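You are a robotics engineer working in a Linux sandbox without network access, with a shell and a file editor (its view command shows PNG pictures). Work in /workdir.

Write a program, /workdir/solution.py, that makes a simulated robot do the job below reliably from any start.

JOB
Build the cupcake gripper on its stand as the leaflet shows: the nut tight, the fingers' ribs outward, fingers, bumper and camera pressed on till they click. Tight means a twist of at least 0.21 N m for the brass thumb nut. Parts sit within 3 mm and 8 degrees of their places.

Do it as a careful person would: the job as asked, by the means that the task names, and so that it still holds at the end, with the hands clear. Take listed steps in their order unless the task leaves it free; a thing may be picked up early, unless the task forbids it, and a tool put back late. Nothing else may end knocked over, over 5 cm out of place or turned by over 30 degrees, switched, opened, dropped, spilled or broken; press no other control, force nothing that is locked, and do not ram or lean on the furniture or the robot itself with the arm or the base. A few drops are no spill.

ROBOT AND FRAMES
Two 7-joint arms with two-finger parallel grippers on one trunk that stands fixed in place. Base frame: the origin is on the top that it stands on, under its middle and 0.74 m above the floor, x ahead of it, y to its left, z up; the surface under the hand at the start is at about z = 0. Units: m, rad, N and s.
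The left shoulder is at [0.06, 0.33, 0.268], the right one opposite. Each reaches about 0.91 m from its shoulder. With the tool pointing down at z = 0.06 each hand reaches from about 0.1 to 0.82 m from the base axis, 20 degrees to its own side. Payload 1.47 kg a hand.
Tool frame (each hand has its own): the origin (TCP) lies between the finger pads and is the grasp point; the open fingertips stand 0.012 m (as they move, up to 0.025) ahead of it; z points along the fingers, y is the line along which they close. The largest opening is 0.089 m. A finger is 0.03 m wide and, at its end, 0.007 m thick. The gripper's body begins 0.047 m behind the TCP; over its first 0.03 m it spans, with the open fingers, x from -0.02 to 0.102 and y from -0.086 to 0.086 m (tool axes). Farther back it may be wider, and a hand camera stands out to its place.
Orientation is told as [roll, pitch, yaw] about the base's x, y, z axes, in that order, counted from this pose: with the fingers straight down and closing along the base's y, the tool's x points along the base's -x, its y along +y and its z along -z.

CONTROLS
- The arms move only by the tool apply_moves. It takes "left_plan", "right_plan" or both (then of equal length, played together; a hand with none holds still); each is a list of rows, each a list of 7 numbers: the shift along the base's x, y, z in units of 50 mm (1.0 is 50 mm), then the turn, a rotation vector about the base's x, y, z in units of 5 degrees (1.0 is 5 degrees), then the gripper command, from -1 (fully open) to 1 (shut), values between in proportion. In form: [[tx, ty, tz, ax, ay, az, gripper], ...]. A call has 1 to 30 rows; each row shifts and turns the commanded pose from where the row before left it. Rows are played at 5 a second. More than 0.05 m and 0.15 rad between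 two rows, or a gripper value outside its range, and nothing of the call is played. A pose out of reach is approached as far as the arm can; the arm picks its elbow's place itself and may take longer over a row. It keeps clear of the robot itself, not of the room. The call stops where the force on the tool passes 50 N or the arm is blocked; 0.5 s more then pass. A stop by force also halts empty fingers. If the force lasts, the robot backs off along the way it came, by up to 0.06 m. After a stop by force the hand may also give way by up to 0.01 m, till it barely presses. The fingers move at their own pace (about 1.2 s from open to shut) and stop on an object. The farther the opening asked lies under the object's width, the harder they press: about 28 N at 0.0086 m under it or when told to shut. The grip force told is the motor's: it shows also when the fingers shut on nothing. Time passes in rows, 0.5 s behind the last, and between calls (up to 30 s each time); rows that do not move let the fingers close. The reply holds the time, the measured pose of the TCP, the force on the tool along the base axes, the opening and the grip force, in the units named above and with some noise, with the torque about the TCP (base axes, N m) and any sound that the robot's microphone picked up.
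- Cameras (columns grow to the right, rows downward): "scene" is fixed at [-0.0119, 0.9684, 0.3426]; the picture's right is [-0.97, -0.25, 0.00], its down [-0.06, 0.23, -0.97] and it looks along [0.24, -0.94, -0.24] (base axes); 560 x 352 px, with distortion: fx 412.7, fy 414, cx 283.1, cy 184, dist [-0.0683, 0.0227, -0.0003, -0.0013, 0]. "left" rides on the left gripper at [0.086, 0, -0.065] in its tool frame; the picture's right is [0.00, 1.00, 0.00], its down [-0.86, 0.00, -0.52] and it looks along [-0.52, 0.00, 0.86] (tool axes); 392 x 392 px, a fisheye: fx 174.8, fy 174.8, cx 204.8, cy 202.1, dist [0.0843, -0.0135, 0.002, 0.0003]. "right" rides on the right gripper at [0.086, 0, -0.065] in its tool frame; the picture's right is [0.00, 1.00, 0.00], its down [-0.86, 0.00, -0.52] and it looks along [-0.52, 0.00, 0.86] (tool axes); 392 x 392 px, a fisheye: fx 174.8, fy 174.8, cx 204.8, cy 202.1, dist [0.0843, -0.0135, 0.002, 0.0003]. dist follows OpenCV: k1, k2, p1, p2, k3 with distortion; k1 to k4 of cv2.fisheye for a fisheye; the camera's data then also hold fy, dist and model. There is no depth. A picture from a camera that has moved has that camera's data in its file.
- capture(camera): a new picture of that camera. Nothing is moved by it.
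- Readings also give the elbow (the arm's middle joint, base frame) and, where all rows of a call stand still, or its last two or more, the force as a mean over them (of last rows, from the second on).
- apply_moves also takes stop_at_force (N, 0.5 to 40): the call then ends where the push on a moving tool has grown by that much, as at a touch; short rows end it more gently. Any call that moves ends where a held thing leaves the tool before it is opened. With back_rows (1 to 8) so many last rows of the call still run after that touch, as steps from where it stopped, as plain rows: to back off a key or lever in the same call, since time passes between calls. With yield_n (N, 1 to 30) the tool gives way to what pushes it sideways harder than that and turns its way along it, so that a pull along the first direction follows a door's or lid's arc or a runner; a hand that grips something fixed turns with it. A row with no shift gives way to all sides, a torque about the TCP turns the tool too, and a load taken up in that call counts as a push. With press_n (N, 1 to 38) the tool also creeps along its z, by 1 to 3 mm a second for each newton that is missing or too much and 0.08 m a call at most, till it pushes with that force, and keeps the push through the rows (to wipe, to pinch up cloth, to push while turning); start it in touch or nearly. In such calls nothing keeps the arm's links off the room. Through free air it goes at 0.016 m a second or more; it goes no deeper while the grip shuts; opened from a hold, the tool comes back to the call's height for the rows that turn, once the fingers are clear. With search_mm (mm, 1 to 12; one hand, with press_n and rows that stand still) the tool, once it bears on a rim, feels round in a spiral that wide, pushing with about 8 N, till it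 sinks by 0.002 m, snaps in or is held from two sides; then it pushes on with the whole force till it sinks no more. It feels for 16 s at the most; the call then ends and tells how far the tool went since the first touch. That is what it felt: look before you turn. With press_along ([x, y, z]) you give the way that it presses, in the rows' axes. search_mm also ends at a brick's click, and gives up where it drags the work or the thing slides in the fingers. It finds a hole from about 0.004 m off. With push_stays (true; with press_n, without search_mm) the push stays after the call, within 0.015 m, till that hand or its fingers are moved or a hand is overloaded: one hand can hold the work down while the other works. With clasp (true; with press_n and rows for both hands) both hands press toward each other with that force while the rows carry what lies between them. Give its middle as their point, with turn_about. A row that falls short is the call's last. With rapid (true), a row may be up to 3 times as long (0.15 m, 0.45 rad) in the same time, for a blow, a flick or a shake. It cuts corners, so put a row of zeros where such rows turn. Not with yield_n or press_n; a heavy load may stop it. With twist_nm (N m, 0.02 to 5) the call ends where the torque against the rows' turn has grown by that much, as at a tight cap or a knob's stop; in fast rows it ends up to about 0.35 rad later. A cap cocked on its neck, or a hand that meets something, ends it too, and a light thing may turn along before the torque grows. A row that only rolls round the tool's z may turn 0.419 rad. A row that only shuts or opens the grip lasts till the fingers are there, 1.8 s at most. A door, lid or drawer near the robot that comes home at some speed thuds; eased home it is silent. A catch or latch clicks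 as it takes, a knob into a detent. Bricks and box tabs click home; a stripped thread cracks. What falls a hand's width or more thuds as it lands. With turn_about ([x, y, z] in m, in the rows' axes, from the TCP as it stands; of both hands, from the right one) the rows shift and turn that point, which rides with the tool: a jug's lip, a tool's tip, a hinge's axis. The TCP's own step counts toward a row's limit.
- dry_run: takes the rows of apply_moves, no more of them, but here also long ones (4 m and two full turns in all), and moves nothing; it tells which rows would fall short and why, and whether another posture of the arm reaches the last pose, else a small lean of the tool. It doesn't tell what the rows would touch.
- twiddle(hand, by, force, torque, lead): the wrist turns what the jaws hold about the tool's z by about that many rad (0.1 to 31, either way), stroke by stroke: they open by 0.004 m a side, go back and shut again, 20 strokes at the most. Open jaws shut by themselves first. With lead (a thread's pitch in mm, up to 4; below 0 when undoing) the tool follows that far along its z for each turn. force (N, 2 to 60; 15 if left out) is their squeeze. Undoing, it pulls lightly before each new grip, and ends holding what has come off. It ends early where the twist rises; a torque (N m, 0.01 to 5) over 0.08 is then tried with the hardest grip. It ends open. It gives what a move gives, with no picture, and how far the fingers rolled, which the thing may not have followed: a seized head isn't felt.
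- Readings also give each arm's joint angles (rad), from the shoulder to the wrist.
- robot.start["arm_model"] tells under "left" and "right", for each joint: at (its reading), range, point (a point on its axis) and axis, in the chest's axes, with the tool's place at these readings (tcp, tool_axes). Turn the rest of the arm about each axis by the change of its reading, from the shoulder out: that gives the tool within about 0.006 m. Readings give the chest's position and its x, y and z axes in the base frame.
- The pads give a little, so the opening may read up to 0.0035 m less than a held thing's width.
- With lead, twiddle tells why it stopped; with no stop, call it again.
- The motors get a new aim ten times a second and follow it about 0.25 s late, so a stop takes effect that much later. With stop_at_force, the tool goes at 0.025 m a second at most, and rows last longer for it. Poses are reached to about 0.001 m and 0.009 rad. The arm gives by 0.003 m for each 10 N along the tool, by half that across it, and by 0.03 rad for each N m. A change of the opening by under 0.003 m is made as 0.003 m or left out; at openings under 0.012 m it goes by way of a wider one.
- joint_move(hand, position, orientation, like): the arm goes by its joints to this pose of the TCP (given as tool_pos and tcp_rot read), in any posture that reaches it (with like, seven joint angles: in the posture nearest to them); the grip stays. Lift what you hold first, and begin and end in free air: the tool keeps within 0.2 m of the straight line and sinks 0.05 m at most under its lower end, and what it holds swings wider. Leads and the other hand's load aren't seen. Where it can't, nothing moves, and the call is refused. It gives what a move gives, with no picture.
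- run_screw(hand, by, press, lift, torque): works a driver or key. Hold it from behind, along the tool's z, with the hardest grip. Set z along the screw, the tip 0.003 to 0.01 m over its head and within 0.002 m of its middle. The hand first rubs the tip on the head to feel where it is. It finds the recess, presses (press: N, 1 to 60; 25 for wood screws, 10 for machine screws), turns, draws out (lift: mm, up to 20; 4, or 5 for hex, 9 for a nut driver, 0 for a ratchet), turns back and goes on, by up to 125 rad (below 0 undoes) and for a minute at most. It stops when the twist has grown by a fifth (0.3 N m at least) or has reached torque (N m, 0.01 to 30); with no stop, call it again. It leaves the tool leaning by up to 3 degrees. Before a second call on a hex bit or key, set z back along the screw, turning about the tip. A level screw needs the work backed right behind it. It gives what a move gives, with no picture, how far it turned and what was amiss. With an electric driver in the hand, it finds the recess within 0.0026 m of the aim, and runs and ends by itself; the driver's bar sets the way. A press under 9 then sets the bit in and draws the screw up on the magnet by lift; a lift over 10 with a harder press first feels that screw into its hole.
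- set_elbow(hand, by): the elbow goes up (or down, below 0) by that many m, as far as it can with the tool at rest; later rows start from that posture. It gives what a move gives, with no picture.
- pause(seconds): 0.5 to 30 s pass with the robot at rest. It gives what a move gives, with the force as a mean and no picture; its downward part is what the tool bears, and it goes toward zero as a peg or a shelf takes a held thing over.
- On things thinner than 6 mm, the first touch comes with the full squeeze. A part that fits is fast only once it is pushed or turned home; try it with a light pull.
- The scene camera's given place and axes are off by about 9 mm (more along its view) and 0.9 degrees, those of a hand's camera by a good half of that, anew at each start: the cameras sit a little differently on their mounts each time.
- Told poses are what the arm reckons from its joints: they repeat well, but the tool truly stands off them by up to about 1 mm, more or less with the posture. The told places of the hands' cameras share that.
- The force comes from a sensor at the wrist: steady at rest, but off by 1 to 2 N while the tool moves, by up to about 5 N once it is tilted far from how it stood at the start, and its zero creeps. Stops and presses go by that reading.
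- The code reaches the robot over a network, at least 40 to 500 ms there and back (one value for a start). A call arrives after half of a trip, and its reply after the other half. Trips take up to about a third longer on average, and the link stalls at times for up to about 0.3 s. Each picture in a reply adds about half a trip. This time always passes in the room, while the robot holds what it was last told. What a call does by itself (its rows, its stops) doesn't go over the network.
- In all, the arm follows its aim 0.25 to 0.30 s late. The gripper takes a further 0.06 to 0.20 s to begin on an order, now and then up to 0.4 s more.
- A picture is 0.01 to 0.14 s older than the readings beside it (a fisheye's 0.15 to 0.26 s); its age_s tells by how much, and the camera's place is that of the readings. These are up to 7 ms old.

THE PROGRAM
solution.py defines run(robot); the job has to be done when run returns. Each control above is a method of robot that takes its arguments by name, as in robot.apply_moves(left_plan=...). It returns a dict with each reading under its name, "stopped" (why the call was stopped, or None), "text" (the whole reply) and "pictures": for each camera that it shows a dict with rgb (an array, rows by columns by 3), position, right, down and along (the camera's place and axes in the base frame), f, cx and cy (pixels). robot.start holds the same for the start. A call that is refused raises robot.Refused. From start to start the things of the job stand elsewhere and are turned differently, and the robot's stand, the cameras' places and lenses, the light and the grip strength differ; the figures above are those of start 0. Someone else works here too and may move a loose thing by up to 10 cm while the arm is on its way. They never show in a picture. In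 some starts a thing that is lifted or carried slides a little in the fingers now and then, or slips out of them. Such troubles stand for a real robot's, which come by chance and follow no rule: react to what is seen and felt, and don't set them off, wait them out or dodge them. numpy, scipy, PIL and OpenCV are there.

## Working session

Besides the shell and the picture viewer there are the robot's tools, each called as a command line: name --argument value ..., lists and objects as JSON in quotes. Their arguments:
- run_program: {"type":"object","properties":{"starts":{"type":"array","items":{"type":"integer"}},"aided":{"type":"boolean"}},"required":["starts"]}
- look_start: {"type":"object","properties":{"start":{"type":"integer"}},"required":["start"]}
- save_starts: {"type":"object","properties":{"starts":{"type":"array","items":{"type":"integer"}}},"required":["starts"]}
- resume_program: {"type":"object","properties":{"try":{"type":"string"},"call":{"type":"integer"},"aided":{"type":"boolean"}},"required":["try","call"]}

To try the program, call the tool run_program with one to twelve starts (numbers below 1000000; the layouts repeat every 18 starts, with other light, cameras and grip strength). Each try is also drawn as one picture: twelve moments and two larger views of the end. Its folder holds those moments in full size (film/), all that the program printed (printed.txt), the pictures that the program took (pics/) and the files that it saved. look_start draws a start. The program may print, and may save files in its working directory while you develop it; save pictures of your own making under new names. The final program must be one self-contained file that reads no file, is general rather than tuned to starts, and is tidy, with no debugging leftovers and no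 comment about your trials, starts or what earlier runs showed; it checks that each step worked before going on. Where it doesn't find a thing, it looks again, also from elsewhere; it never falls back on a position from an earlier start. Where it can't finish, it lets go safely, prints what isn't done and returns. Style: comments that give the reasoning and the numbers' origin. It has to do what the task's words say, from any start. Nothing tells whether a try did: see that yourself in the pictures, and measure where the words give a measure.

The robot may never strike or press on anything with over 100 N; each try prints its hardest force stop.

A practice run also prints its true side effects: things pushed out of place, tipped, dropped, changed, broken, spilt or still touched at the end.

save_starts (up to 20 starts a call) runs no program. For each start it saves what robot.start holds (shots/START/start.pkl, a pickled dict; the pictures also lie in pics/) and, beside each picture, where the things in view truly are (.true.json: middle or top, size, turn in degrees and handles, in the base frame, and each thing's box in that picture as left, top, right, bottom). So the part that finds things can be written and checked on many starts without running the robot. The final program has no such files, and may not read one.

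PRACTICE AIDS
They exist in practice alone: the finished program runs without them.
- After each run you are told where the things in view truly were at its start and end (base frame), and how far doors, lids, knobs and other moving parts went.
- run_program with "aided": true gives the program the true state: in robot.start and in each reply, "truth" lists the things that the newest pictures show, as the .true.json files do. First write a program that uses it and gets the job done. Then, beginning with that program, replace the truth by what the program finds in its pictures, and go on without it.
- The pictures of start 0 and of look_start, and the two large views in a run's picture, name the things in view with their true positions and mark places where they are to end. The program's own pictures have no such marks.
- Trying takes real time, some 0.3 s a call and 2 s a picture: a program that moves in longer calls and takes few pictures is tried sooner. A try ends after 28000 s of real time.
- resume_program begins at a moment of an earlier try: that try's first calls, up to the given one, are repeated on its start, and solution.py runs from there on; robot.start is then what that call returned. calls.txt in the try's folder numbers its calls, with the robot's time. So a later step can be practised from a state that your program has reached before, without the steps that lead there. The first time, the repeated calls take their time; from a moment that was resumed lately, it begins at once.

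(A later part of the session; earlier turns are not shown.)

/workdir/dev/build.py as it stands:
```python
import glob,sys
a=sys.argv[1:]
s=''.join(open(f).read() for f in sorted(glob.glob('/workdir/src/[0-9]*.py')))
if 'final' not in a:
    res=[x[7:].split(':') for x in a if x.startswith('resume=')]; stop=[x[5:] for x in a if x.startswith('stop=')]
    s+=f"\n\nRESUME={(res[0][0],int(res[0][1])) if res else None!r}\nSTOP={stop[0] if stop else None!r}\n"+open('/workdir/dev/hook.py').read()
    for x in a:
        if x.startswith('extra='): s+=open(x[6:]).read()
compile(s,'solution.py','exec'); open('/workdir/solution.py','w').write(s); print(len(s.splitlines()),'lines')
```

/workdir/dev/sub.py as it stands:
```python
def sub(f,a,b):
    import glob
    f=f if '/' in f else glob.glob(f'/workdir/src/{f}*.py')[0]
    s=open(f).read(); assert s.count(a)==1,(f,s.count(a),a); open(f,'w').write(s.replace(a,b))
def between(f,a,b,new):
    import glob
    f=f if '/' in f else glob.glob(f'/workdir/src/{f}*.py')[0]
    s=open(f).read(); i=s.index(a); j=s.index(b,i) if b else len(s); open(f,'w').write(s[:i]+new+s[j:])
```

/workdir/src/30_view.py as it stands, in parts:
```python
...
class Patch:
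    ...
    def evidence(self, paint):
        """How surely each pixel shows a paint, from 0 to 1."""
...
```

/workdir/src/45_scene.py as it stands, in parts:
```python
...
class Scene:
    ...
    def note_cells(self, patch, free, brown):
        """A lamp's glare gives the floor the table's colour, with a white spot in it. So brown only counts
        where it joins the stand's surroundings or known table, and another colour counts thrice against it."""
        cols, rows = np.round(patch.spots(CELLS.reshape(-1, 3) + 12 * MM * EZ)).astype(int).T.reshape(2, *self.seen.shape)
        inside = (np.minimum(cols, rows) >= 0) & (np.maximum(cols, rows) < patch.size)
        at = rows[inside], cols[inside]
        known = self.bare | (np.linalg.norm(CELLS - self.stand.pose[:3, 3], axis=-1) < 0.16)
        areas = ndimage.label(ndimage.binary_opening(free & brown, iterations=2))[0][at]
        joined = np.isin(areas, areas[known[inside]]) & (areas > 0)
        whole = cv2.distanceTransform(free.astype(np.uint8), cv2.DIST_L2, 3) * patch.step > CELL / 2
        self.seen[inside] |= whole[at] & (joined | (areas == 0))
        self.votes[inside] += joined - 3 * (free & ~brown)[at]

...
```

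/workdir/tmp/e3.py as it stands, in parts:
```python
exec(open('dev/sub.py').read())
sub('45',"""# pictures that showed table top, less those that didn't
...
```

View /workdir/tmp/votes0.png

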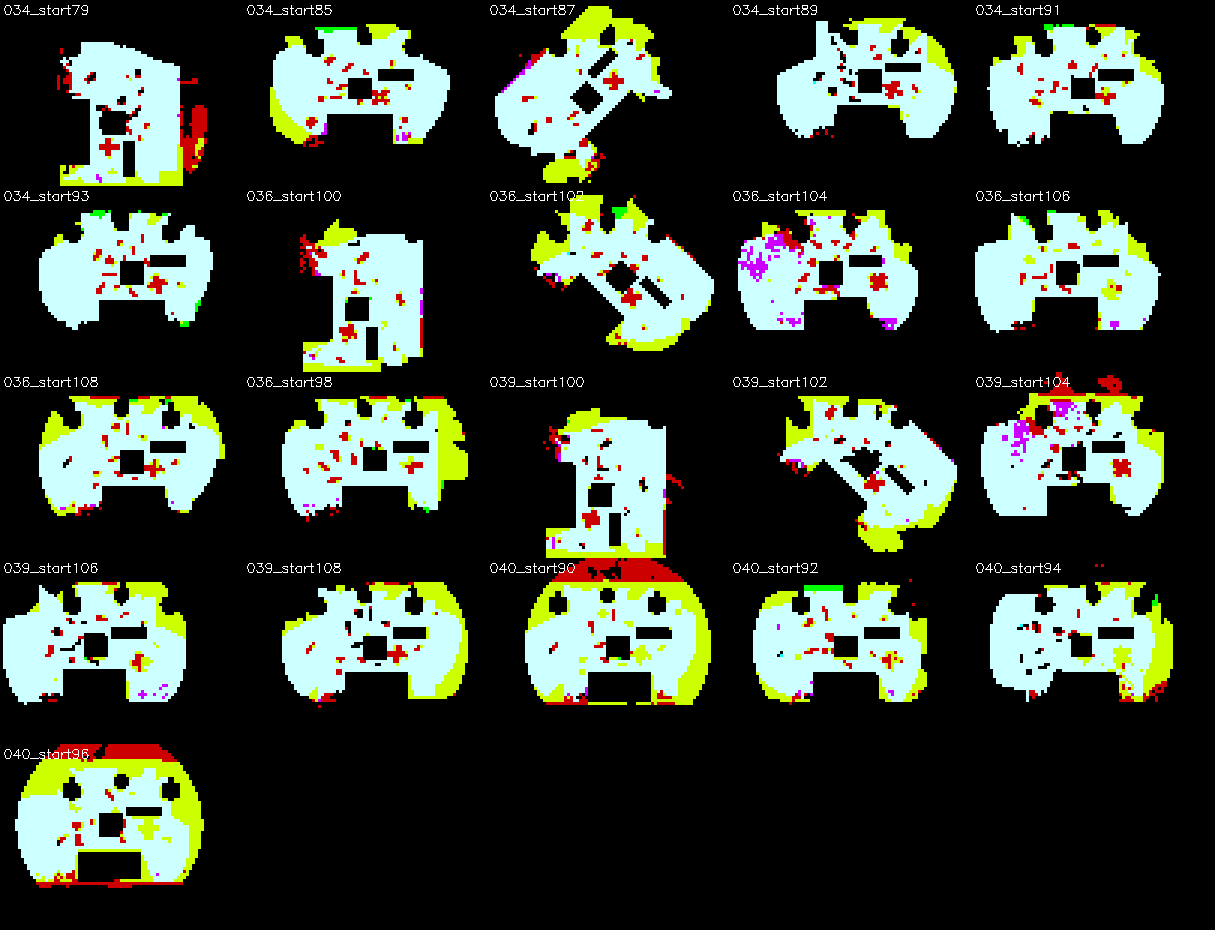

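```bash
cd /workdir; export OMP_NUM_THREADS=1; cat > tmp/e4.py <<'E'
exec(open('dev/sub.py').read())
sub('45',"and another colour counts thrice against it.","and the floor's yellow counts thrice against it.")
sub('45',"joined - 3 * (free & ~brown)[at]","joined - 3 * (free & ~brown & (patch.evidence('brass') > 0))[at]")
E
python3 tmp/e4.py; python3 tmp/votes.py 0 > tmp/o0.txt 2>&1 & python3 tmp/votes.py 1 > tmp/o1.txt 2>&1; wait; cat tmp/o0.txt tmp/o1.txt | tr -d "'" | cut -c1-150 | grep -v "low [5-9] \[\]\|low 1[0-9] \[\]"
```

```text
034_start85 low 3 []
034_start87 low 0 [n0.0,-0.5, n0.1,-0.5]
034_start89 low 3 []
036_start100 low 3 []
036_start102 low 1 [n0.1,0.5, n0.1,0.6]
039_start102 low 1 [n0.0,0.5, n0.1,0.5, n0.1,0.6]
039_start104 low 2 [m-0.2,0.1, n-0.1,0.1, n-0.2,0.0, n-0.2,0.1, n-0.2,0.2]
040_start96 low 1 [c0.7,-0.2]
034_start84 low 11 [n0.1,0.5]
036_start101 low 5 [n-0.1,-0.3, n-0.1,-0.4]
036_start105 low 1 [n0.0,-0.5, n0.1,-0.4]
036_start99 low 12 [n-0.1,-0.3, n-0.2,-0.3]
039_start101 low 6 [n-0.1,-0.3, n-0.1,-0.4, n-0.2,-0.2, n-0.2,-0.3]
039_start105 low 2 [n0.0,-0.5]
040_start93 low 1 [c-0.2,0.1]
040_start95 low 1 []
040_start97 low 1 [m0.3,0.5, m0.4,0.5, m0.4,0.6, m0.5,0.5, m0.5,0.6, m0.6,0.5, m0.7,0.5, m0.7,0.6, m0.8,0.5, m0.8,0.6, n0.4,0.5, n0.4,0.6, n0.5,0.6, n
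```

View /workdir/tmp/votes1.png

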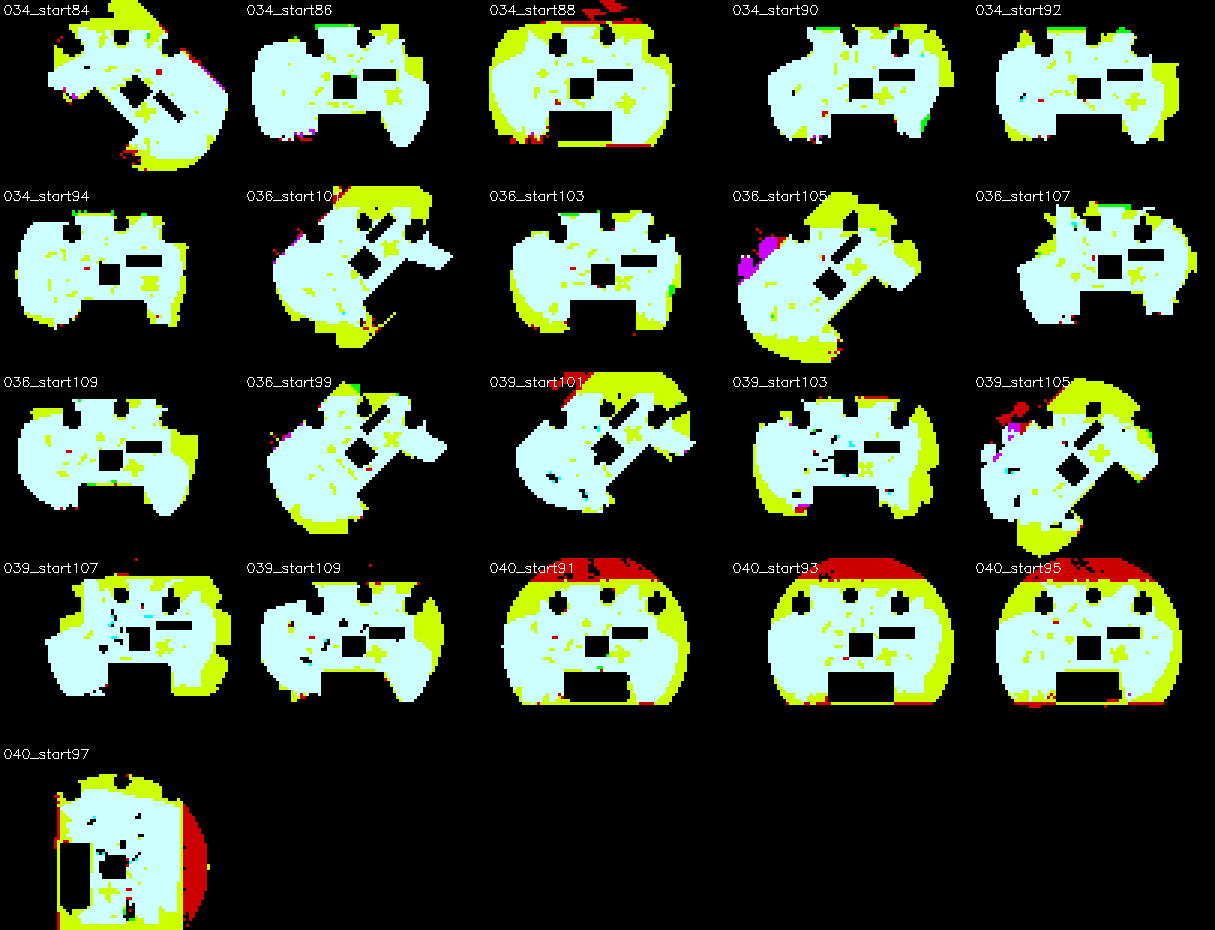

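```bash
cd /workdir; python3 dev/build.py extra=tmp/x_slip.py
```

```text
2509 lines
```

run_program --starts '[97,99,101,102,104,105,94,79,100,87]' --aided true

```text
start 97: the program ran to its end; ended at 2014 s after 998 calls; force stops 0; side effects: none; picture: runs/043_start97/film.png
truly, at the start (base frame, m): orange cross hub middle [0.731, -0.082, 0.008], turned 177.0 degrees; white finger mount middle [0.874, -0.057, 0.019], turned 133.0 degrees; white finger mount middle [0.664, 0.115, 0.019], turned -169.0 degrees; white finger mount middle [0.616, 0.053, 0.019], turned 16.0 degrees; white finger mount middle [0.588, 0.158, 0.019], turned -153.0 degrees; red clamp disc middle [0.419, 0.008, 0.005], turned 18.0 degrees; brass thumb nut middle [0.36, 0.133, 0.008], turned -32.0 degrees; green palm bumper middle [0.231, 0.116, 0.009], turned 93.0 degrees; black camera middle [0.54, 0.051, 0.012], turned -2.0 degrees; blue finger middle [0.569, -0.139, 0.011], turned -84.0 degrees; blue finger middle [0.493, 0.102, 0.011], turned -119.0 degrees; blue finger middle [0.271, -0.202, 0.011], turned 47.0 degrees; blue finger middle [0.469, -0.123, 0.011], turned -174.0 degrees; cupcake gripper leaflet middle [0.623, -0.301, 0.133], turned 180.0 degrees
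truly, at the end (base frame, m): orange cross hub middle [0.57, -0.04, 0.074], turned -179.0 degrees; white finger mount middle [0.571, -0.081, 0.087], turned -90.0 degrees; white finger mount middle [0.57, 0.002, 0.087], turned 90.0 degrees; white finger mount middle [0.612, -0.039, 0.087], turned 1.0 degrees; white finger mount middle [0.528, -0.04, 0.087], turned -180.0 degrees; red clamp disc middle [0.569, -0.04, 0.091], turned 4.0 degrees; brass thumb nut middle [0.57, -0.04, 0.104], turned -105.0 degrees; green palm bumper middle [0.57, -0.04, 0.123], turned 54.0 degrees; black camera middle [0.745, 0.042, 0.027], turned -9.0 degrees; blue finger middle [0.613, -0.039, 0.136], turned 1.0 degrees; blue finger middle [0.57, 0.003, 0.136], turned 91.0 degrees; blue finger middle [0.528, -0.04, 0.136], turned -179.0 degrees; blue finger middle [0.571, -0.082, 0.136], turned -90.0 degrees
[121] Trying again: the mount is not where it was.
[269] Trying again: FORCED nut plate [644.0, -90.0, 21.0] tilt 0.
[317] Trying again: the nut is not where it was.
[326] Trying again: the nut is not where it was.
[417] Trying again: there is less room at the nut than it seemed.
[424] Trying again: the nut is not where it was.
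[454] Trying again: the jaws shut to 0.0 mm on the nut.
[476] Trying again: the nut is not where it was.
[521] Trying again: the nut is not where it was.
[527] Trying again: the nut is not where it was.
[819] Trying again: the finger is not where it was.
[835] Trying again: FORCED finger board [714.0, 69.0, 54.0] tilt 0.
[890] Trying again: FORCED finger board [705.0, 47.0, 54.0] tilt 0.
[986] Trying again: FORCED camera board [745.0, 42.0, 27.0] tilt 90.
[991] Trying again: no untried grip is left for the camera.
[991] Not finished, since no camera was found that a hand can take. Left to do: fit 1 x camera.
[995] calls 995 pics 144 cpu 215

start 99: the program ran to its end; ended at 1482 s after 729 calls; force stops 0; side effects: none; picture: runs/043_start99/film.png
truly, at the start (base frame, m): orange cross hub middle [0.199, 0.186, 0.008], turned -43.0 degrees; white finger mount middle [0.128, -0.112, 0.019], turned 130.0 degrees; white finger mount middle [0.091, 0.15, 0.019], turned 161.0 degrees; white finger mount middle [0.039, -0.151, 0.019], turned 113.0 degrees; white finger mount middle [0.26, 0.079, 0.019], turned 101.0 degrees; red clamp disc middle [0.266, -0.226, 0.005], turned -180.0 degrees; brass thumb nut middle [0.398, 0.035, 0.008], turned 6.0 degrees; green palm bumper middle [0.443, -0.355, 0.009], turned 12.0 degrees; black camera middle [0.383, -0.289, 0.012], turned 21.0 degrees; blue finger middle [0.212, -0.122, 0.011], turned -146.0 degrees; blue finger middle [0.36, -0.155, 0.011], turned 124.0 degrees; blue finger middle [0.426, -0.08, 0.011], turned 129.0 degrees; blue finger middle [0.527, -0.206, 0.011], turned 116.0 degrees; cupcake gripper leaflet middle [0.487, 0.162, 0.133], turned -45.0 degrees; parts board middle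 [0.067, 0.074, 0.008], turned -45.0 degrees
truly, at the end (base frame, m): orange cross hub middle [0.297, -0.029, 0.074], turned -45.0 degrees; white finger mount middle [0.268, 0.0, 0.087], turned 135.0 degrees; white finger mount middle [0.267, -0.058, 0.087], turned -135.0 degrees; white finger mount middle [0.327, -0.058, 0.087], turned -45.0 degrees; white finger mount middle [0.326, 0.001, 0.087], turned 45.0 degrees; red clamp disc middle [0.298, -0.028, 0.091], turned -179.0 degrees; brass thumb nut middle [0.297, -0.028, 0.104], turned -6.0 degrees; green palm bumper middle [0.297, -0.028, 0.123], turned 72.0 degrees; black camera middle [0.297, -0.107, 0.062], turned -112.0 degrees; blue finger middle [0.327, 0.001, 0.136], turned 44.0 degrees; blue finger middle [0.267, -0.059, 0.136], turned -135.0 degrees; blue finger middle [0.327, -0.059, 0.136], turned -45.0 degrees; blue finger middle [0.267, 0.001, 0.136], turned 135.0 degrees
[76] Trying again: FORCED mount plate [436.0, -15.0, 12.0] tilt 90.
[209] Trying again: the mount is not where it was.
[212] Trying again: the mount is not where it was.
[222] Trying again: the left arm stopped on its way: stopped (left hand): the held thing left the tool; the commanded pose is now the measured one.
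[406] Trying again: FORCED finger plate [205.0, -39.0, 25.0] tilt 71.
[650] Trying again: FORCED camera board [126.0, 6.0, 37.0] tilt 0.
[724] The gripper is built.
[729] calls 729 pics 106 cpu 134

start 101: the program ran to its end; ended at 2361 s after 1121 calls; force stops 0; side effects: none; picture: runs/043_start101/film.png
truly, at the start (base frame, m): orange cross hub middle [0.161, 0.173, 0.008], turned 51.0 degrees; white finger mount middle [-0.092, 0.079, 0.019], turned -14.0 degrees; white finger mount middle [0.13, -0.069, 0.019], turned -108.0 degrees; white finger mount middle [0.129, -0.162, 0.019], turned -62.0 degrees; white finger mount middle [0.184, -0.035, 0.019], turned -53.0 degrees; red clamp disc middle [0.337, -0.066, 0.005], turned 100.0 degrees; brass thumb nut middle [0.66, -0.021, 0.008], turned 98.0 degrees; green palm bumper middle [0.338, -0.223, 0.009], turned 27.0 degrees; black camera middle [0.443, -0.193, 0.012], turned 23.0 degrees; blue finger middle [0.221, -0.121, 0.011], turned 169.0 degrees; blue finger middle [0.561, -0.159, 0.011], turned -48.0 degrees; blue finger middle [0.454, -0.364, 0.011], turned -27.0 degrees; blue finger middle [0.414, -0.008, 0.011], turned -49.0 degrees; cupcake gripper leaflet middle [0.452, 0.197, 0.133], turned -45.0 degrees
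truly, at the end (base frame, m): orange cross hub middle [0.262, 0.007, 0.074], turned 46.0 degrees; white finger mount middle [0.232, 0.037, 0.087], turned 135.0 degrees; white finger mount middle [0.292, -0.022, 0.087], turned -45.0 degrees; white finger mount middle [0.233, -0.023, 0.087], turned -134.0 degrees; white finger mount middle [0.292, 0.037, 0.087], turned 45.0 degrees; red clamp disc middle [0.262, 0.007, 0.091], turned 103.0 degrees; green palm bumper middle [0.262, 0.007, 0.123], turned 25.0 degrees; black camera middle [0.262, -0.072, 0.062], turned 29.0 degrees; blue finger middle [0.232, 0.037, 0.136], turned 135.0 degrees; blue finger middle [0.232, -0.024, 0.136], turned -135.0 degrees; blue finger middle [0.293, 0.037, 0.136], turned 46.0 degrees; blue finger middle [0.293, -0.022, 0.136], turned -45.0 degrees
[110] Trying again: FORCED mount board [18.0, 94.0, 34.0] tilt 0.
[312] Trying again: FORCED mount board [9.0, 158.0, 34.0] tilt 0.
[677] Trying again: FORCED finger tumble [222.0, 165.0, 11.0] tilt 92.
[782] Trying again: FORCED finger board [79.0, 87.0, 54.0] tilt 0.
[1115] The gripper is built.
[1121] calls 1121 pics 173 cpu 282

start 102: the program ran to its end; ended at 2723 s after 1034 calls; force stops 0; side effects: none; picture: runs/043_start102/film.png
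truly, at the start (base frame, m): orange cross hub middle [0.495, 0.158, 0.008], turned 102.0 degrees; white finger mount middle [0.49, 0.488, 0.019], turned -155.0 degrees; white finger mount middle [0.374, 0.328, 0.019], turned -97.0 degrees; white finger mount middle [0.692, 0.241, 0.019], turned 170.0 degrees; white finger mount middle [0.282, 0.031, 0.019], turned -127.0 degrees; red clamp disc middle [0.297, 0.175, 0.005], turned 33.0 degrees; brass thumb nut middle [0.232, 0.246, 0.008], turned -56.0 degrees; green palm bumper middle [0.216, 0.107, 0.009], turned -168.0 degrees; black camera middle [0.2, -0.23, 0.012], turned 80.0 degrees; blue finger middle [0.33, -0.027, 0.011], turned -158.0 degrees; blue finger middle [0.022, 0.188, 0.011], turned 106.0 degrees; blue finger middle [0.016, -0.131, 0.011], turned -112.0 degrees; blue finger middle [0.209, -0.074, 0.011], turned 28.0 degrees; cupcake gripper leaflet middle [0.551, -0.098, 0.133], turned -135.0 degrees; parts board middle [0.463, 0.322, 0.008], turned -135.0 degrees
truly, at the end (base frame, m): orange cross hub middle [0.361, 0.091, 0.074], turned 134.0 degrees; white finger mount middle [0.39, 0.061, 0.087], turned -45.0 degrees; white finger mount middle [0.332, 0.121, 0.087], turned 134.0 degrees; white finger mount middle [0.331, 0.062, 0.087], turned -136.0 degrees; black camera middle [0.281, 0.092, 0.062], turned -90.0 degrees; blue finger middle [0.33, 0.061, 0.136], turned -136.0 degrees; blue finger middle [0.332, 0.122, 0.136], turned 134.0 degrees; blue finger middle [0.392, 0.121, 0.136], turned 45.0 degrees; blue finger middle [0.391, 0.061, 0.136], turned -46.0 degrees
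[118] Trying again: FORCED mount plate [347.0, 177.0, 32.0] tilt 0.
[327] Trying again: the mount is not where it was.
[346] Trying again: the mount is no longer held as it was.
[366] Trying again: FORCED mount tumble [573.0, 314.0, 12.0] tilt 90.
[468] Trying again: FORCED disc board [378.0, 271.0, 20.0] tilt 0.
[749] Trying again: FORCED finger tumble [216.0, 322.0, 13.0] tilt 88.
[847] Trying again: the right arm stopped on its way: it fell short.
[849] Trying again: the right arm stopped on its way: it fell short.
[1027] The gripper is built.
[1032] calls 1032 pics 147 cpu 427

start 104: the program ran to its end; ended at 2031 s after 968 calls; force stops 0; side effects: none; picture: runs/043_start104/film.png
truly, at the start (base frame, m): orange cross hub middle [0.392, 0.194, 0.008], turned 143.0 degrees; white finger mount middle [0.094, 0.015, 0.019], turned 59.0 degrees; white finger mount middle [0.173, 0.156, 0.019], turned -53.0 degrees; white finger mount middle [0.156, -0.024, 0.019], turned 95.0 degrees; white finger mount middle [0.233, -0.088, 0.019], turned 134.0 degrees; red clamp disc middle [0.259, -0.255, 0.005], turned -26.0 degrees; brass thumb nut middle [0.379, -0.537, 0.008], turned 56.0 degrees; green palm bumper middle [0.442, -0.355, 0.009], turned -137.0 degrees; black camera middle [0.122, -0.098, 0.012], turned 88.0 degrees; blue finger middle [0.45, -0.201, 0.011], turned 0.0 degrees; blue finger middle [0.143, -0.223, 0.011], turned -27.0 degrees; blue finger middle [0.449, -0.106, 0.011], turned 156.0 degrees; blue finger middle [0.357, -0.302, 0.011], turned -124.0 degrees; cupcake gripper leaflet middle [0.605, -0.101, 0.133], turned -87.0 degrees; parts board middle [0.25, 0.105, 0.008], turned -90.0 degrees
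truly, at the end (base frame, m): orange cross hub middle [0.34, -0.13, 0.074], turned 90.0 degrees; white finger mount middle [0.381, -0.13, 0.087], turned 0.0 degrees; white finger mount middle [0.34, -0.172, 0.087], turned -90.0 degrees; white finger mount middle [0.339, -0.088, 0.087], turned 90.0 degrees; white finger mount middle [0.298, -0.13, 0.087], turned 179.0 degrees; red clamp disc middle [0.34, -0.13, 0.091], turned -23.0 degrees; green palm bumper middle [0.34, -0.13, 0.123], turned -54.0 degrees; black camera middle [0.284, -0.186, 0.062], turned 133.0 degrees; blue finger middle [0.382, -0.13, 0.136], turned 0.0 degrees; blue finger middle [0.339, -0.088, 0.136], turned 90.0 degrees; blue finger middle [0.298, -0.13, 0.136], turned -179.0 degrees; blue finger middle [0.34, -0.173, 0.136], turned -90.0 degrees
[79] Trying again: FORCED mount plate [467.0, -19.0, 13.0] tilt 62.
[88] Trying again: the mount is not where it was.
[91] Trying again: the mount is not where it was.
[101] Trying again: the jaws shut to 28.1 mm on the mount.
[106] Trying again: there is less room at the mount than it seemed.
[125] Trying again: the jaws shut to 28.4 mm on the mount.
[162] Trying again: the left arm stopped on its way: stopped (left hand): the held thing left the tool; the commanded pose is now the measured one.
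[179] Trying again: the jaws shut to 0.0 mm on the mount.
[183] Trying again: the mount is not where it was.
[256] Trying again: the mount is not where it was.
[392] Trying again: the jaws shut to 0.0 mm on the nut.
[442] Trying again: FORCED bumper tumble [459.0, -419.0, 9.0] tilt 180.
[489] Trying again: the bumper did not stay in its place.
[563] Trying again: FORCED finger tumble [248.0, -450.0, 8.0] tilt 104.
[684] Trying again: the left arm stopped on its way: stopped (left hand): the held thing left the tool; the commanded pose is now the measured one.
[800] Trying again: FORCED camera board [234.0, 158.0, 37.0] tilt 0.
[963] The gripper is built.
[967] calls 967 pics 144 cpu 181

start 105: the program ran to its end; ended at 2796 s after 1286 calls; force stops 0; side effects: none; picture: runs/043_start105/film.png
truly, at the start (base frame, m): orange cross hub middle [0.288, 0.044, 0.008], turned 176.0 degrees; white finger mount middle [0.1, -0.198, 0.019], turned -172.0 degrees; white finger mount middle [0.138, 0.207, 0.019], turned 90.0 degrees; white finger mount middle [0.045, 0.141, 0.019], turned -59.0 degrees; white finger mount middle [0.019, -0.183, 0.019], turned -98.0 degrees; red clamp disc middle [0.71, -0.155, 0.005], turned -146.0 degrees; brass thumb nut middle [0.226, -0.184, 0.008], turned -118.0 degrees; green palm bumper middle [0.549, -0.393, 0.009], turned 172.0 degrees; black camera middle [0.581, -0.217, 0.012], turned 129.0 degrees; blue finger middle [0.607, -0.508, 0.011], turned -86.0 degrees; blue finger middle [0.518, -0.231, 0.011], turned 41.0 degrees; blue finger middle [0.782, -0.242, 0.011], turned 21.0 degrees; blue finger middle [0.405, -0.537, 0.011], turned -167.0 degrees; cupcake gripper leaflet middle [0.571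, 0.072, 0.133], turned -45.0 degrees; parts board middle [0.173, -0.032, 0.008], turned -45.0 degrees
truly, at the end (base frame, m): orange cross hub middle [0.404, -0.134, 0.074], turned 135.0 degrees; white finger mount middle [0.374, -0.163, 0.087], turned -135.0 degrees; white finger mount middle [0.433, -0.164, 0.087], turned -46.0 degrees; white finger mount middle [0.434, -0.105, 0.087], turned 45.0 degrees; white finger mount middle [0.375, -0.105, 0.087], turned 134.0 degrees; red clamp disc middle [0.403, -0.134, 0.091], turned -179.0 degrees; brass thumb nut middle [0.403, -0.134, 0.104], turned -124.0 degrees; green palm bumper middle [0.403, -0.134, 0.123], turned 82.0 degrees; black camera middle [0.403, -0.214, 0.062], turned -90.0 degrees; blue finger middle [0.374, -0.104, 0.136], turned 134.0 degrees; blue finger middle [0.434, -0.164, 0.136], turned -46.0 degrees; blue finger middle [0.434, -0.104, 0.136], turned 44.0 degrees; blue finger middle [0.373, -0.163, 0.136], turned -135.0 degrees; scrap tray middle [-0.332, 0.672, 0.015], turned -45.0 degrees
[66] Trying again: the left arm stopped on its way: it fell short.
[70] Trying again: the left arm stopped on its way: it fell short.
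[108] Trying again: the mount is no longer held as it was.
[128] Trying again: FORCED mount board [201.0, -59.0, 34.0] tilt 0.
[427] Trying again: FORCED disc plate [313.0, -148.0, 17.0] tilt 0.
[704] Trying again: FORCED bumper board [176.0, -28.0, 24.0] tilt 0.
[1140] Trying again: FORCED camera board [228.0, -100.0, 37.0] tilt 0.
[1279] The gripper is built.
[1284] calls 1284 pics 197 cpu 401

start 94: the program ran to its end; ended at 1686 s after 825 calls; force stops 0; side effects: none; picture: runs/043_start94/film.png
truly, at the start (base frame, m): orange cross hub middle [0.401, 0.194, 0.008], turned -44.0 degrees; white finger mount middle [0.172, 0.146, 0.019], turned -104.0 degrees; white finger mount middle [0.125, -0.099, 0.019], turned -177.0 degrees; white finger mount middle [0.25, -0.139, 0.019], turned 116.0 degrees; white finger mount middle [0.439, -0.051, 0.019], turned 137.0 degrees; red clamp disc middle [0.23, -0.235, 0.005], turned 85.0 degrees; brass thumb nut middle [0.299, -0.232, 0.008], turned 50.0 degrees; green palm bumper middle [0.513, -0.436, 0.009], turned -125.0 degrees; black camera middle [0.377, -0.362, 0.012], turned 138.0 degrees; blue finger middle [0.21, -0.379, 0.011], turned 107.0 degrees; blue finger middle [0.474, -0.326, 0.011], turned 35.0 degrees; blue finger middle [0.212, -0.475, 0.011], turned -153.0 degrees; blue finger middle [0.416, -0.474, 0.011], turned -86.0 degrees; cupcake gripper leaflet middle [0.609, -0.049, 0.133], turned -92.0 degrees; parts board middle [0.25, 0.155, 0.008], turned -90.0 degrees
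truly, at the end (base frame, m): orange cross hub middle [0.34, -0.08, 0.074], turned -90.0 degrees; white finger mount middle [0.34, -0.122, 0.087], turned -90.0 degrees; white finger mount middle [0.299, -0.08, 0.087], turned 179.0 degrees; white finger mount middle [0.381, -0.08, 0.087], turned 0.0 degrees; white finger mount middle [0.34, -0.038, 0.087], turned 89.0 degrees; red clamp disc middle [0.341, -0.08, 0.091], turned 102.0 degrees; green palm bumper middle [0.34, -0.08, 0.123], turned -80.0 degrees; black camera middle [0.284, -0.136, 0.062], turned -136.0 degrees; blue finger middle [0.34, -0.123, 0.136], turned -90.0 degrees; blue finger middle [0.34, -0.038, 0.136], turned 90.0 degrees; blue finger middle [0.382, -0.08, 0.136], turned 0.0 degrees; blue finger middle [0.298, -0.08, 0.136], turned 180.0 degrees
[117] Trying again: FORCED mount tumble [433.0, 161.0, 20.0] tilt 57.
[160] Trying again: the jaws shut to 29.9 mm on the mount.
[167] Trying again: the mount is no longer held as it was.
[206] Trying again: the mount is not where it was.
[220] Trying again: FORCED mount board [194.0, 150.0, 20.0] tilt 144.
[411] Trying again: FORCED finger board [235.0, 94.0, 54.0] tilt 0.
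[740] Trying again: the camera is not where it was.
[757] Trying again: FORCED camera tumble [280.0, -327.0, 12.0] tilt 90.
[819] The gripper is built.
[823] calls 823 pics 126 cpu 198

start 79: the program ran to its end; ended at 1544 s after 798 calls; force stops 0; side effects: none; picture: runs/043_start79/film.png
truly, at the start (base frame, m): orange cross hub middle [0.731, -0.082, 0.008], turned 177.0 degrees; white finger mount middle [0.874, -0.057, 0.019], turned 133.0 degrees; white finger mount middle [0.664, 0.115, 0.019], turned -169.0 degrees; white finger mount middle [0.616, 0.053, 0.019], turned 16.0 degrees; white finger mount middle [0.588, 0.158, 0.019], turned -153.0 degrees; red clamp disc middle [0.419, 0.008, 0.005], turned 18.0 degrees; brass thumb nut middle [0.36, 0.133, 0.008], turned -32.0 degrees; green palm bumper middle [0.231, 0.116, 0.009], turned 93.0 degrees; black camera middle [0.54, 0.051, 0.012], turned -2.0 degrees; blue finger middle [0.569, -0.139, 0.011], turned -84.0 degrees; blue finger middle [0.493, 0.102, 0.011], turned -119.0 degrees; blue finger middle [0.271, -0.202, 0.011], turned 47.0 degrees; blue finger middle [0.469, -0.123, 0.011], turned -174.0 degrees; cupcake gripper leaflet middle [0.623, -0.301, 0.133], turned 180.0 degrees
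truly, at the end (base frame, m): orange cross hub middle [0.57, -0.04, 0.074], turned 180.0 degrees; white finger mount middle [0.612, -0.04, 0.087], turned 0.0 degrees; white finger mount middle [0.571, 0.001, 0.087], turned 90.0 degrees; white finger mount middle [0.529, -0.04, 0.087], turned -180.0 degrees; red clamp disc middle [0.57, -0.04, 0.091], turned 3.0 degrees; brass thumb nut middle [0.57, -0.04, 0.104], turned -83.0 degrees; green palm bumper middle [0.57, -0.04, 0.123], turned 47.0 degrees; black camera middle [0.514, 0.016, 0.062], turned 125.0 degrees; blue finger middle [0.571, -0.082, 0.136], turned -91.0 degrees; blue finger middle [0.571, 0.002, 0.136], turned 89.0 degrees; blue finger middle [0.529, -0.04, 0.136], turned 180.0 degrees; blue finger middle [0.613, -0.04, 0.136], turned 0.0 degrees
[108] Trying again: FORCED mount plate [492.0, -82.0, 32.0] tilt 19.
[132] Trying again: the hand touched something on its way in.
[141] Trying again: the mount is not where it was.
[159] Trying again: the hand touched something on its way in.
[167] Trying again: the mount is not where it was.
[178] Trying again: the jaws shut to 32.8 mm on the mount.
[318] Trying again: the mount is not where it was.
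[458] Trying again: FORCED finger board [779.0, 53.0, 54.0] tilt 0.
[791] The gripper is built.
[797] calls 797 pics 115 cpu 151

start 100: the program ran to its end; ended at 2060 s after 987 calls; force stops 0; side effects: none; picture: runs/043_start100/film.png
truly, at the start (base frame, m): orange cross hub middle [0.73, -0.107, 0.008], turned 162.0 degrees; white finger mount middle [0.675, 0.125, 0.019], turned 172.0 degrees; white finger mount middle [0.9, -0.154, 0.019], turned 87.0 degrees; white finger mount middle [0.46, -0.061, 0.019], turned 77.0 degrees; white finger mount middle [0.818, 0.188, 0.019], turned -7.0 degrees; red clamp disc middle [0.19, -0.291, 0.005], turned 53.0 degrees; brass thumb nut middle [0.382, 0.079, 0.008], turned 57.0 degrees; green palm bumper middle [0.334, -0.143, 0.009], turned 175.0 degrees; black camera middle [0.341, -0.059, 0.012], turned -174.0 degrees; blue finger middle [0.502, 0.236, 0.011], turned -59.0 degrees; blue finger middle [0.143, -0.07, 0.011], turned 17.0 degrees; blue finger middle [0.233, -0.017, 0.011], turned 35.0 degrees; blue finger middle [0.396, -0.036, 0.011], turned -177.0 degrees; cupcake gripper leaflet middle [0.572, -0.312, 0.133], turned -180.0 degrees
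truly, at the end (base frame, m): orange cross hub middle [0.571, -0.04, 0.074], turned 180.0 degrees; white finger mount middle [0.571, 0.001, 0.087], turned 90.0 degrees; white finger mount middle [0.529, -0.04, 0.087], turned 180.0 degrees; white finger mount middle [0.612, -0.04, 0.087], turned 0.0 degrees; red clamp disc middle [0.57, -0.04, 0.091], turned 157.0 degrees; brass thumb nut middle [0.57, -0.04, 0.104], turned 2.0 degrees; green palm bumper middle [0.57, -0.04, 0.123], turned -166.0 degrees; black camera middle [0.514, 0.016, 0.062], turned 5.0 degrees; blue finger middle [0.571, 0.002, 0.136], turned 90.0 degrees; blue finger middle [0.571, -0.083, 0.136], turned -90.0 degrees; blue finger middle [0.613, -0.04, 0.136], turned 0.0 degrees; blue finger middle [0.529, -0.04, 0.136], turned -180.0 degrees
[103] Trying again: FORCED mount plate [667.0, -41.0, 15.0] tilt 90.
[122] Trying again: the mount is not where it was.
[133] Trying again: the mount is not where it was.
[144] Trying again: the mount is not where it was.
[152] Trying again: the hand touched something on its way in.
[371] Trying again: FORCED disc board [705.0, 34.0, 20.0] tilt 0.
[663] Trying again: FORCED finger board [706.0, 50.0, 54.0] tilt 0.
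[981] The gripper is built.
[987] calls 987 pics 140 cpu 152

start 87: the program ran to its end; ended at 3854 s after 1691 calls; force stops 0; side effects: none; picture: runs/043_start87/film.png
truly, at the start (base frame, m): orange cross hub middle [0.288, 0.044, 0.008], turned 176.0 degrees; white finger mount middle [0.1, -0.198, 0.019], turned -172.0 degrees; white finger mount middle [0.138, 0.207, 0.019], turned 90.0 degrees; white finger mount middle [0.045, 0.141, 0.019], turned -59.0 degrees; white finger mount middle [0.019, -0.183, 0.019], turned -98.0 degrees; red clamp disc middle [0.71, -0.155, 0.005], turned -146.0 degrees; brass thumb nut middle [0.226, -0.184, 0.008], turned -118.0 degrees; green palm bumper middle [0.549, -0.393, 0.009], turned 172.0 degrees; black camera middle [0.581, -0.217, 0.012], turned 129.0 degrees; blue finger middle [0.607, -0.508, 0.011], turned -86.0 degrees; blue finger middle [0.518, -0.231, 0.011], turned 41.0 degrees; blue finger middle [0.782, -0.242, 0.011], turned 21.0 degrees; blue finger middle [0.405, -0.537, 0.011], turned -167.0 degrees; cupcake gripper leaflet middle [0.571, 0.072, 0.133], turned -45.0 degrees; parts board middle [0.173, -0.032, 0.008], turned -45.0 degrees
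truly, at the end (base frame, m): orange cross hub middle [0.404, -0.134, 0.074], turned 135.0 degrees; white finger mount middle [0.534, -0.086, 0.012], turned -47.0 degrees; white finger mount middle [0.374, -0.163, 0.087], turned -134.0 degrees; white finger mount middle [0.433, -0.164, 0.087], turned -45.0 degrees; white finger mount middle [0.374, -0.105, 0.087], turned 134.0 degrees; red clamp disc middle [0.402, -0.134, 0.091], turned -112.0 degrees; brass thumb nut middle [0.403, -0.134, 0.104], turned -144.0 degrees; green palm bumper middle [0.403, -0.134, 0.123], turned 21.0 degrees; black camera middle [0.581, -0.217, 0.012], turned 129.0 degrees; blue finger middle [0.48, -0.36, 0.039], turned 30.0 degrees; blue finger middle [0.434, -0.164, 0.136], turned -44.0 degrees; blue finger middle [0.374, -0.104, 0.136], turned 135.0 degrees; blue finger middle [0.373, -0.164, 0.136], turned -134.0 degrees; scrap tray middle [-0.332, 0.672, 0.015], turned -45.0 degrees
[74] Trying again: the left arm stopped on its way: it fell short.
[77] Trying again: the left arm stopped on its way: it fell short.
[121] Trying again: FORCED mount board [214.0, 9.0, 20.0] tilt 142.
[170] Trying again: the mount did not go home.
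[199] Trying again: the mount did not go home.
[227] Trying again: the mount did not go home.
[256] Trying again: the mount did not go home.
[281] Trying again: FORCED mount board [260.0, -88.0, 31.0] tilt 139.
[609] Trying again: FORCED disc tumble [278.0, -303.0, 5.0] tilt 0.
[694] Trying again: FORCED bumper plate [274.0, -222.0, 9.0] tilt 0.
[953] Trying again: the finger slid off its place.
[977] Trying again: the finger slid off its place.
[1004] Trying again: the finger slid off its place.
[1031] Trying again: the finger slid off its place.
[1054] Trying again: the finger slid off its place.
[1080] Trying again: the finger slid off its place.
[1108] Trying again: the finger slid off its place.
[1134] Trying again: the finger slid off its place.
[1159] Trying again: the finger slid off its place.
[1184] Trying again: the finger slid off its place.
[1210] Trying again: the finger slid off its place.
[1234] Trying again: the finger slid off its place.
[1261] Trying again: the finger slid off its place.
[1285] Trying again: the finger slid off its place.
[1311] Trying again: the finger slid off its place.
[1337] Trying again: the finger slid off its place.
[1362] Trying again: the finger slid off its place.
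[1384] Trying again: the finger slid off its place.
[1409] Trying again: the finger slid off its place.
[1432] Trying again: the finger slid off its place.
[1457] Trying again: the finger slid off its place.
[1481] Trying again: the finger slid off its place.
[1506] Trying again: the finger slid off its place.
[1531] Trying again: the finger slid off its place.
[1558] Trying again: the finger slid off its place.
[1584] Trying again: the finger slid off its place.
[1618] Trying again: the finger slid off its place.
[1645] Trying again: the finger slid off its place.
[1676] Trying again: the finger slid off its place.
[1685] Not finished, since the finger would not go into its place. Left to do: fit 1 x finger, fit 1 x camera.
[1689] calls 1689 pics 257 cpu 304
```

```bash
cd /workdir; grep -nE "CHOSE|INSPECT|PRINT|HELD|RAISED" runs/043_start87/trace.txt | sed -n 1,62p | cut -c1-175 | sed 's/ hub hub@.*//'
```

```text
66:CHOSE hub@[289.3, 44.3, 7.5] y86 r0 d0.20 right pinch0 lean0 open89 cost0.4/0.3 final=True goal[403.8, -133.7, 66.0] cpu11
84:    HELD hub@[403.3, -134.1, 137.4] y45 r0 d0.00 tilt0  truth[-0.3, 0.1, -0.4] yaw135.0 tilt0
91:INSPECT True hub@[403.8, -133.7, 73.5] y45 r0 d0.16 [0.89 0.95]  truth[-0.8, -0.3, 0.5] yaw135.0 tilt0
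103:CHOSE mount@[100.7, -197.5, 19.0] y-173 r0 d0.21 left pinch0 lean0 open30 cost0.6/0.4 final=True goal[372.1, -101.7, 68.0] cpu14
107:PRINT Trying again: the left arm stopped on its way: it fell short.
109:CHOSE mount@[100.7, -197.5, 19.0] y-173 r0 d0.21 left pinch0 lean0 open36 cost0.5/0.4 final=True goal[435.4, -165.7, 68.0] cpu15
114:PRINT Trying again: the left arm stopped on its way: it fell short.
116:CHOSE mount@[100.7, -197.5, 19.0] y-173 r0 d0.21 left pinch0 lean10 open44 cost0.3/1.3 final=False goal[340.0, -362.7, 0.0] cpu16
136:    HELD mount@[340.0, -359.8, 93.8] y-90 r0 d0.00 tilt0  truth[-1.0, -0.2, 0.2] yaw-90.0 tilt0
144:CHOSE mount@[340.2, -359.2, 19.0] y-90 r0 d0.19 right pinch0 lean0 open44 cost1.6/0.5 final=True goal[435.4, -165.7, 68.0] cpu19
168:    HELD mount@[178.3, -9.9, 125.3] y-38 r0 d0.00 tilt0  truth[35.7, 18.9, -105.3] yaw-55.0 tilt142
169:PRINT Trying again: FORCED mount board [214.0, 9.0, 20.0] tilt 142.
182:CHOSE mount@[214.5, 9.9, 20.8] y-54 r7 d0.20 right pinch0 lean27 open30 cost1.9/0.7 final=False goal[337.2, -360.0, 0.0] cpu23
200:    HELD mount@[339.6, -360.6, 94.1] y180 r0 d0.00 tilt0  truth[-0.6, -0.4, -1.1] yaw179.0 tilt161
210:CHOSE mount@[357.0, -358.1, 19.0] y177 r0 d0.18 right pinch0 lean0 open44 cost1.3/0.5 final=True goal[371.8, -165.4, 68.0] cpu27
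229:    HELD mount@[374.2, -162.8, 108.5] y-135 r0 d0.00 tilt0  truth[-4.2, -5.2, -2.5] yaw-136.0 tilt141
235:PRINT Trying again: the mount did not go home.
240:    HELD mount@[301.0, 38.9, 95.0] y-120 r0 d0.00 tilt0  truth[-3.0, -5.9, -3.0] yaw-120.0 tilt141
249:CHOSE mount@[299.6, 38.3, 19.0] y-120 r0 d0.18 right pinch0 lean0 open44 cost0.2/0.5 final=True goal[371.8, -165.4, 68.0] cpu30
266:    HELD mount@[373.7, -163.8, 108.6] y-135 r0 d0.00 tilt1  truth[-2.7, -3.2, -2.6] yaw-135.0 tilt141
272:PRINT Trying again: the mount did not go home.
277:    HELD mount@[339.5, -360.6, 93.9] y180 r0 d0.00 tilt0  truth[-3.5, -0.4, -2.9] yaw-180.0 tilt141
285:CHOSE mount@[340.9, -359.5, 19.0] y-180 r0 d0.18 right pinch0 lean0 open44 cost1.4/0.5 final=True goal[371.8, -165.4, 68.0] cpu34
302:    HELD mount@[373.7, -163.5, 108.1] y-135 r0 d0.00 tilt0  truth[-2.7, -3.5, -3.1] yaw-135.0 tilt141
308:PRINT Trying again: the mount did not go home.
313:    HELD mount@[299.4, 40.0, 93.9] y-90 r0 d0.00 tilt0  truth[0.6, -5.0, -2.9] yaw-90.0 tilt141
322:CHOSE mount@[300.5, 38.6, 19.0] y-89 r0 d0.18 right pinch0 lean0 open44 cost0.2/0.5 final=True goal[371.8, -165.4, 68.0] cpu38
339:    HELD mount@[373.3, -163.6, 108.0] y-135 r0 d0.00 tilt0  truth[-1.3, -2.4, -2.0] yaw-135.0 tilt141
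345:PRINT Trying again: the mount did not go home.
350:    HELD mount@[339.3, -360.1, 94.2] y-150 r0 d0.00 tilt0  truth[-1.3, -1.9, -3.2] yaw-150.0 tilt142
358:CHOSE mount@[343.7, -359.3, 19.0] y-150 r0 d0.18 right pinch0 lean0 open44 cost1.5/0.5 final=True goal[371.8, -165.4, 68.0] cpu41
376:    HELD mount@[256.9, -83.2, 137.9] y-90 r0 d0.00 tilt0  truth[3.1, -4.8, -106.9] yaw-82.0 tilt139
377:PRINT Trying again: FORCED mount board [260.0, -88.0, 31.0] tilt 139.
449:CHOSE mount@[20.0, -182.6, 19.0] y-98 r0 d0.24 left pinch0 lean0 open44 cost2.3/0.4 final=True goal[372.1, -101.7, 68.0] cpu55
476:    HELD mount@[374.1, -103.6, 107.7] y135 r0 d0.00 tilt0  truth[-1.1, 0.6, -0.7] yaw134.0 tilt1
481:INSPECT True mount@[374.3, -103.5, 87.0] y134 r0 d0.18 [0.96 0.96]  truth[-0.3, -0.5, 0.0] yaw135.0 tilt0
483:CHOSE mount@[139.7, 207.7, 19.0] y89 r0 d0.25 right pinch0 lean0 open44 cost2.2/0.5 final=True goal[371.5, -165.1, 68.0] cpu66
510:    HELD mount@[373.1, -163.1, 107.9] y-136 r0 d0.00 tilt0  truth[0.9, 0.1, 0.1] yaw-135.0 tilt0
516:INSPECT True mount@[373.7, -163.4, 87.0] y-135 r0 d0.17 [0.96 0.95]  truth[0.3, 0.4, -0.0] yaw-135.0 tilt0
518:CHOSE mount@[46.0, 142.1, 19.0] y-57 r0 d0.18 right pinch0 lean0 open44 cost0.9/0.6 final=True goal[435.4, -165.7, 68.0] cpu70
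540:    HELD mount@[433.3, -163.8, 108.3] y-45 r0 d0.00 tilt0  truth[-0.3, -0.2, -0.3] yaw-45.0 tilt0
545:INSPECT True mount@[433.6, -163.6, 87.0] y-45 r0 d0.17 [0.97 0.87]  truth[0.4, -0.4, -0.0] yaw-45.0 tilt0
703:CHOSE mount@[270.2, -94.1, 19.0] y-79 r0 d0.30 left pinch0 lean0 open44 cost0.0/0.2 final=True goal[435.6, -101.9, 68.0] cpu142
728:    HELD mount@[433.4, -104.5, 107.6] y45 r0 d0.00 tilt0  truth[-7.4, -6.5, 11.4] yaw44.0 tilt135
733:INSPECT True mount@[433.2, -103.4, 87.0] y46 r0 d0.30 [0.92 1.  ]  truth[-1.2, -1.6, 4.0] yaw44.0 tilt180
735:CHOSE disc@[710.4, -154.9, 4.5] y0 r0 d0.24 right pinch4 lean0 open63 cost1.5/2.1 final=False goal[340.0, -360.0, 0.0] cpu145
761:    HELD disc@[295.6, -306.4, 135.6] y2 r0 d0.00 tilt29  truth[-17.6, 3.4, -130.6] yaw-68.0 tilt0
762:PRINT Trying again: FORCED disc tumble [278.0, -303.0, 5.0] tilt 0.
771:CHOSE disc@[278.7, -302.3, 4.5] y0 r0 d0.20 left pinch6 lean0 open76 cost0.5/0.6 final=True goal[403.8, -133.7, 96.5] cpu150
795:    HELD disc@[403.6, -133.3, 134.4] y-0 r0 d0.00 tilt0  truth[-0.6, -0.7, -0.4] yaw-68.0 tilt0
800:INSPECT True disc@[403.8, -133.7, 91.5] y-1 r0 d0.18 [0.97 0.84]  truth[-0.8, -0.3, 4.5] yaw-67.0 tilt10
802:CHOSE nut@[227.0, -183.8, 8.0] y0 r0 d0.18 left pinch7 lean0 open49 cost0.0/0.0 final=True goal[403.8, -133.7, 103.0] cpu153
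819:    HELD nut@[403.7, -133.5, 138.1] y30 r0 d0.00 tilt0  truth[0.3, -0.5, -0.1] yaw-88.0 tilt1
824:INSPECT True nut@[403.8, -133.7, 111.0] y31 r0 d0.18 [0.91 0.62]  truth[-0.8, -0.3, 0.0] yaw-86.0 tilt0
838:INSPECT True nut@[403.8, -133.7, 104.0] y28 r0 d0.18 [0.88 0.54]  truth[-0.8, -0.3, 0.0] yaw-144.0 tilt0
840:CHOSE bumper@[546.9, -393.0, 8.5] y0 r0 d0.26 right pinch0 lean0 open52 cost0.1/0.0 final=True goal[403.8, -133.7, 114.0] cpu156
864:    HELD bumper@[325.6, -161.1, 113.1] y163 r0 d0.00 tilt0  truth[-51.6, -60.9, -104.1] yaw22.0 tilt0
865:PRINT Trying again: FORCED bumper plate [274.0, -222.0, 9.0] tilt 0.
876:CHOSE bumper@[274.1, -220.5, 8.5] y0 r0 d0.20 left pinch8 lean0 open52 cost0.0/0.0 final=True goal[403.8, -133.7, 114.0] cpu161
897:    HELD bumper@[403.9, -133.6, 138.4] y0 r0 d0.00 tilt0  truth[-0.9, 0.6, -0.4] yaw22.0 tilt1
903:INSPECT True bumper@[403.8, -133.7, 122.5] y3 r0 d0.18 [0.94 1.  ]  truth[-0.8, -0.3, 0.5] yaw21.0 tilt0
905:CHOSE finger@[519.1, -229.7, 11.2] y41 r2 d0.21 right pinch1 lean26 open44 cost0.3/2.3 final=False goal[257.7, -281.3, 0.0] cpu163
```

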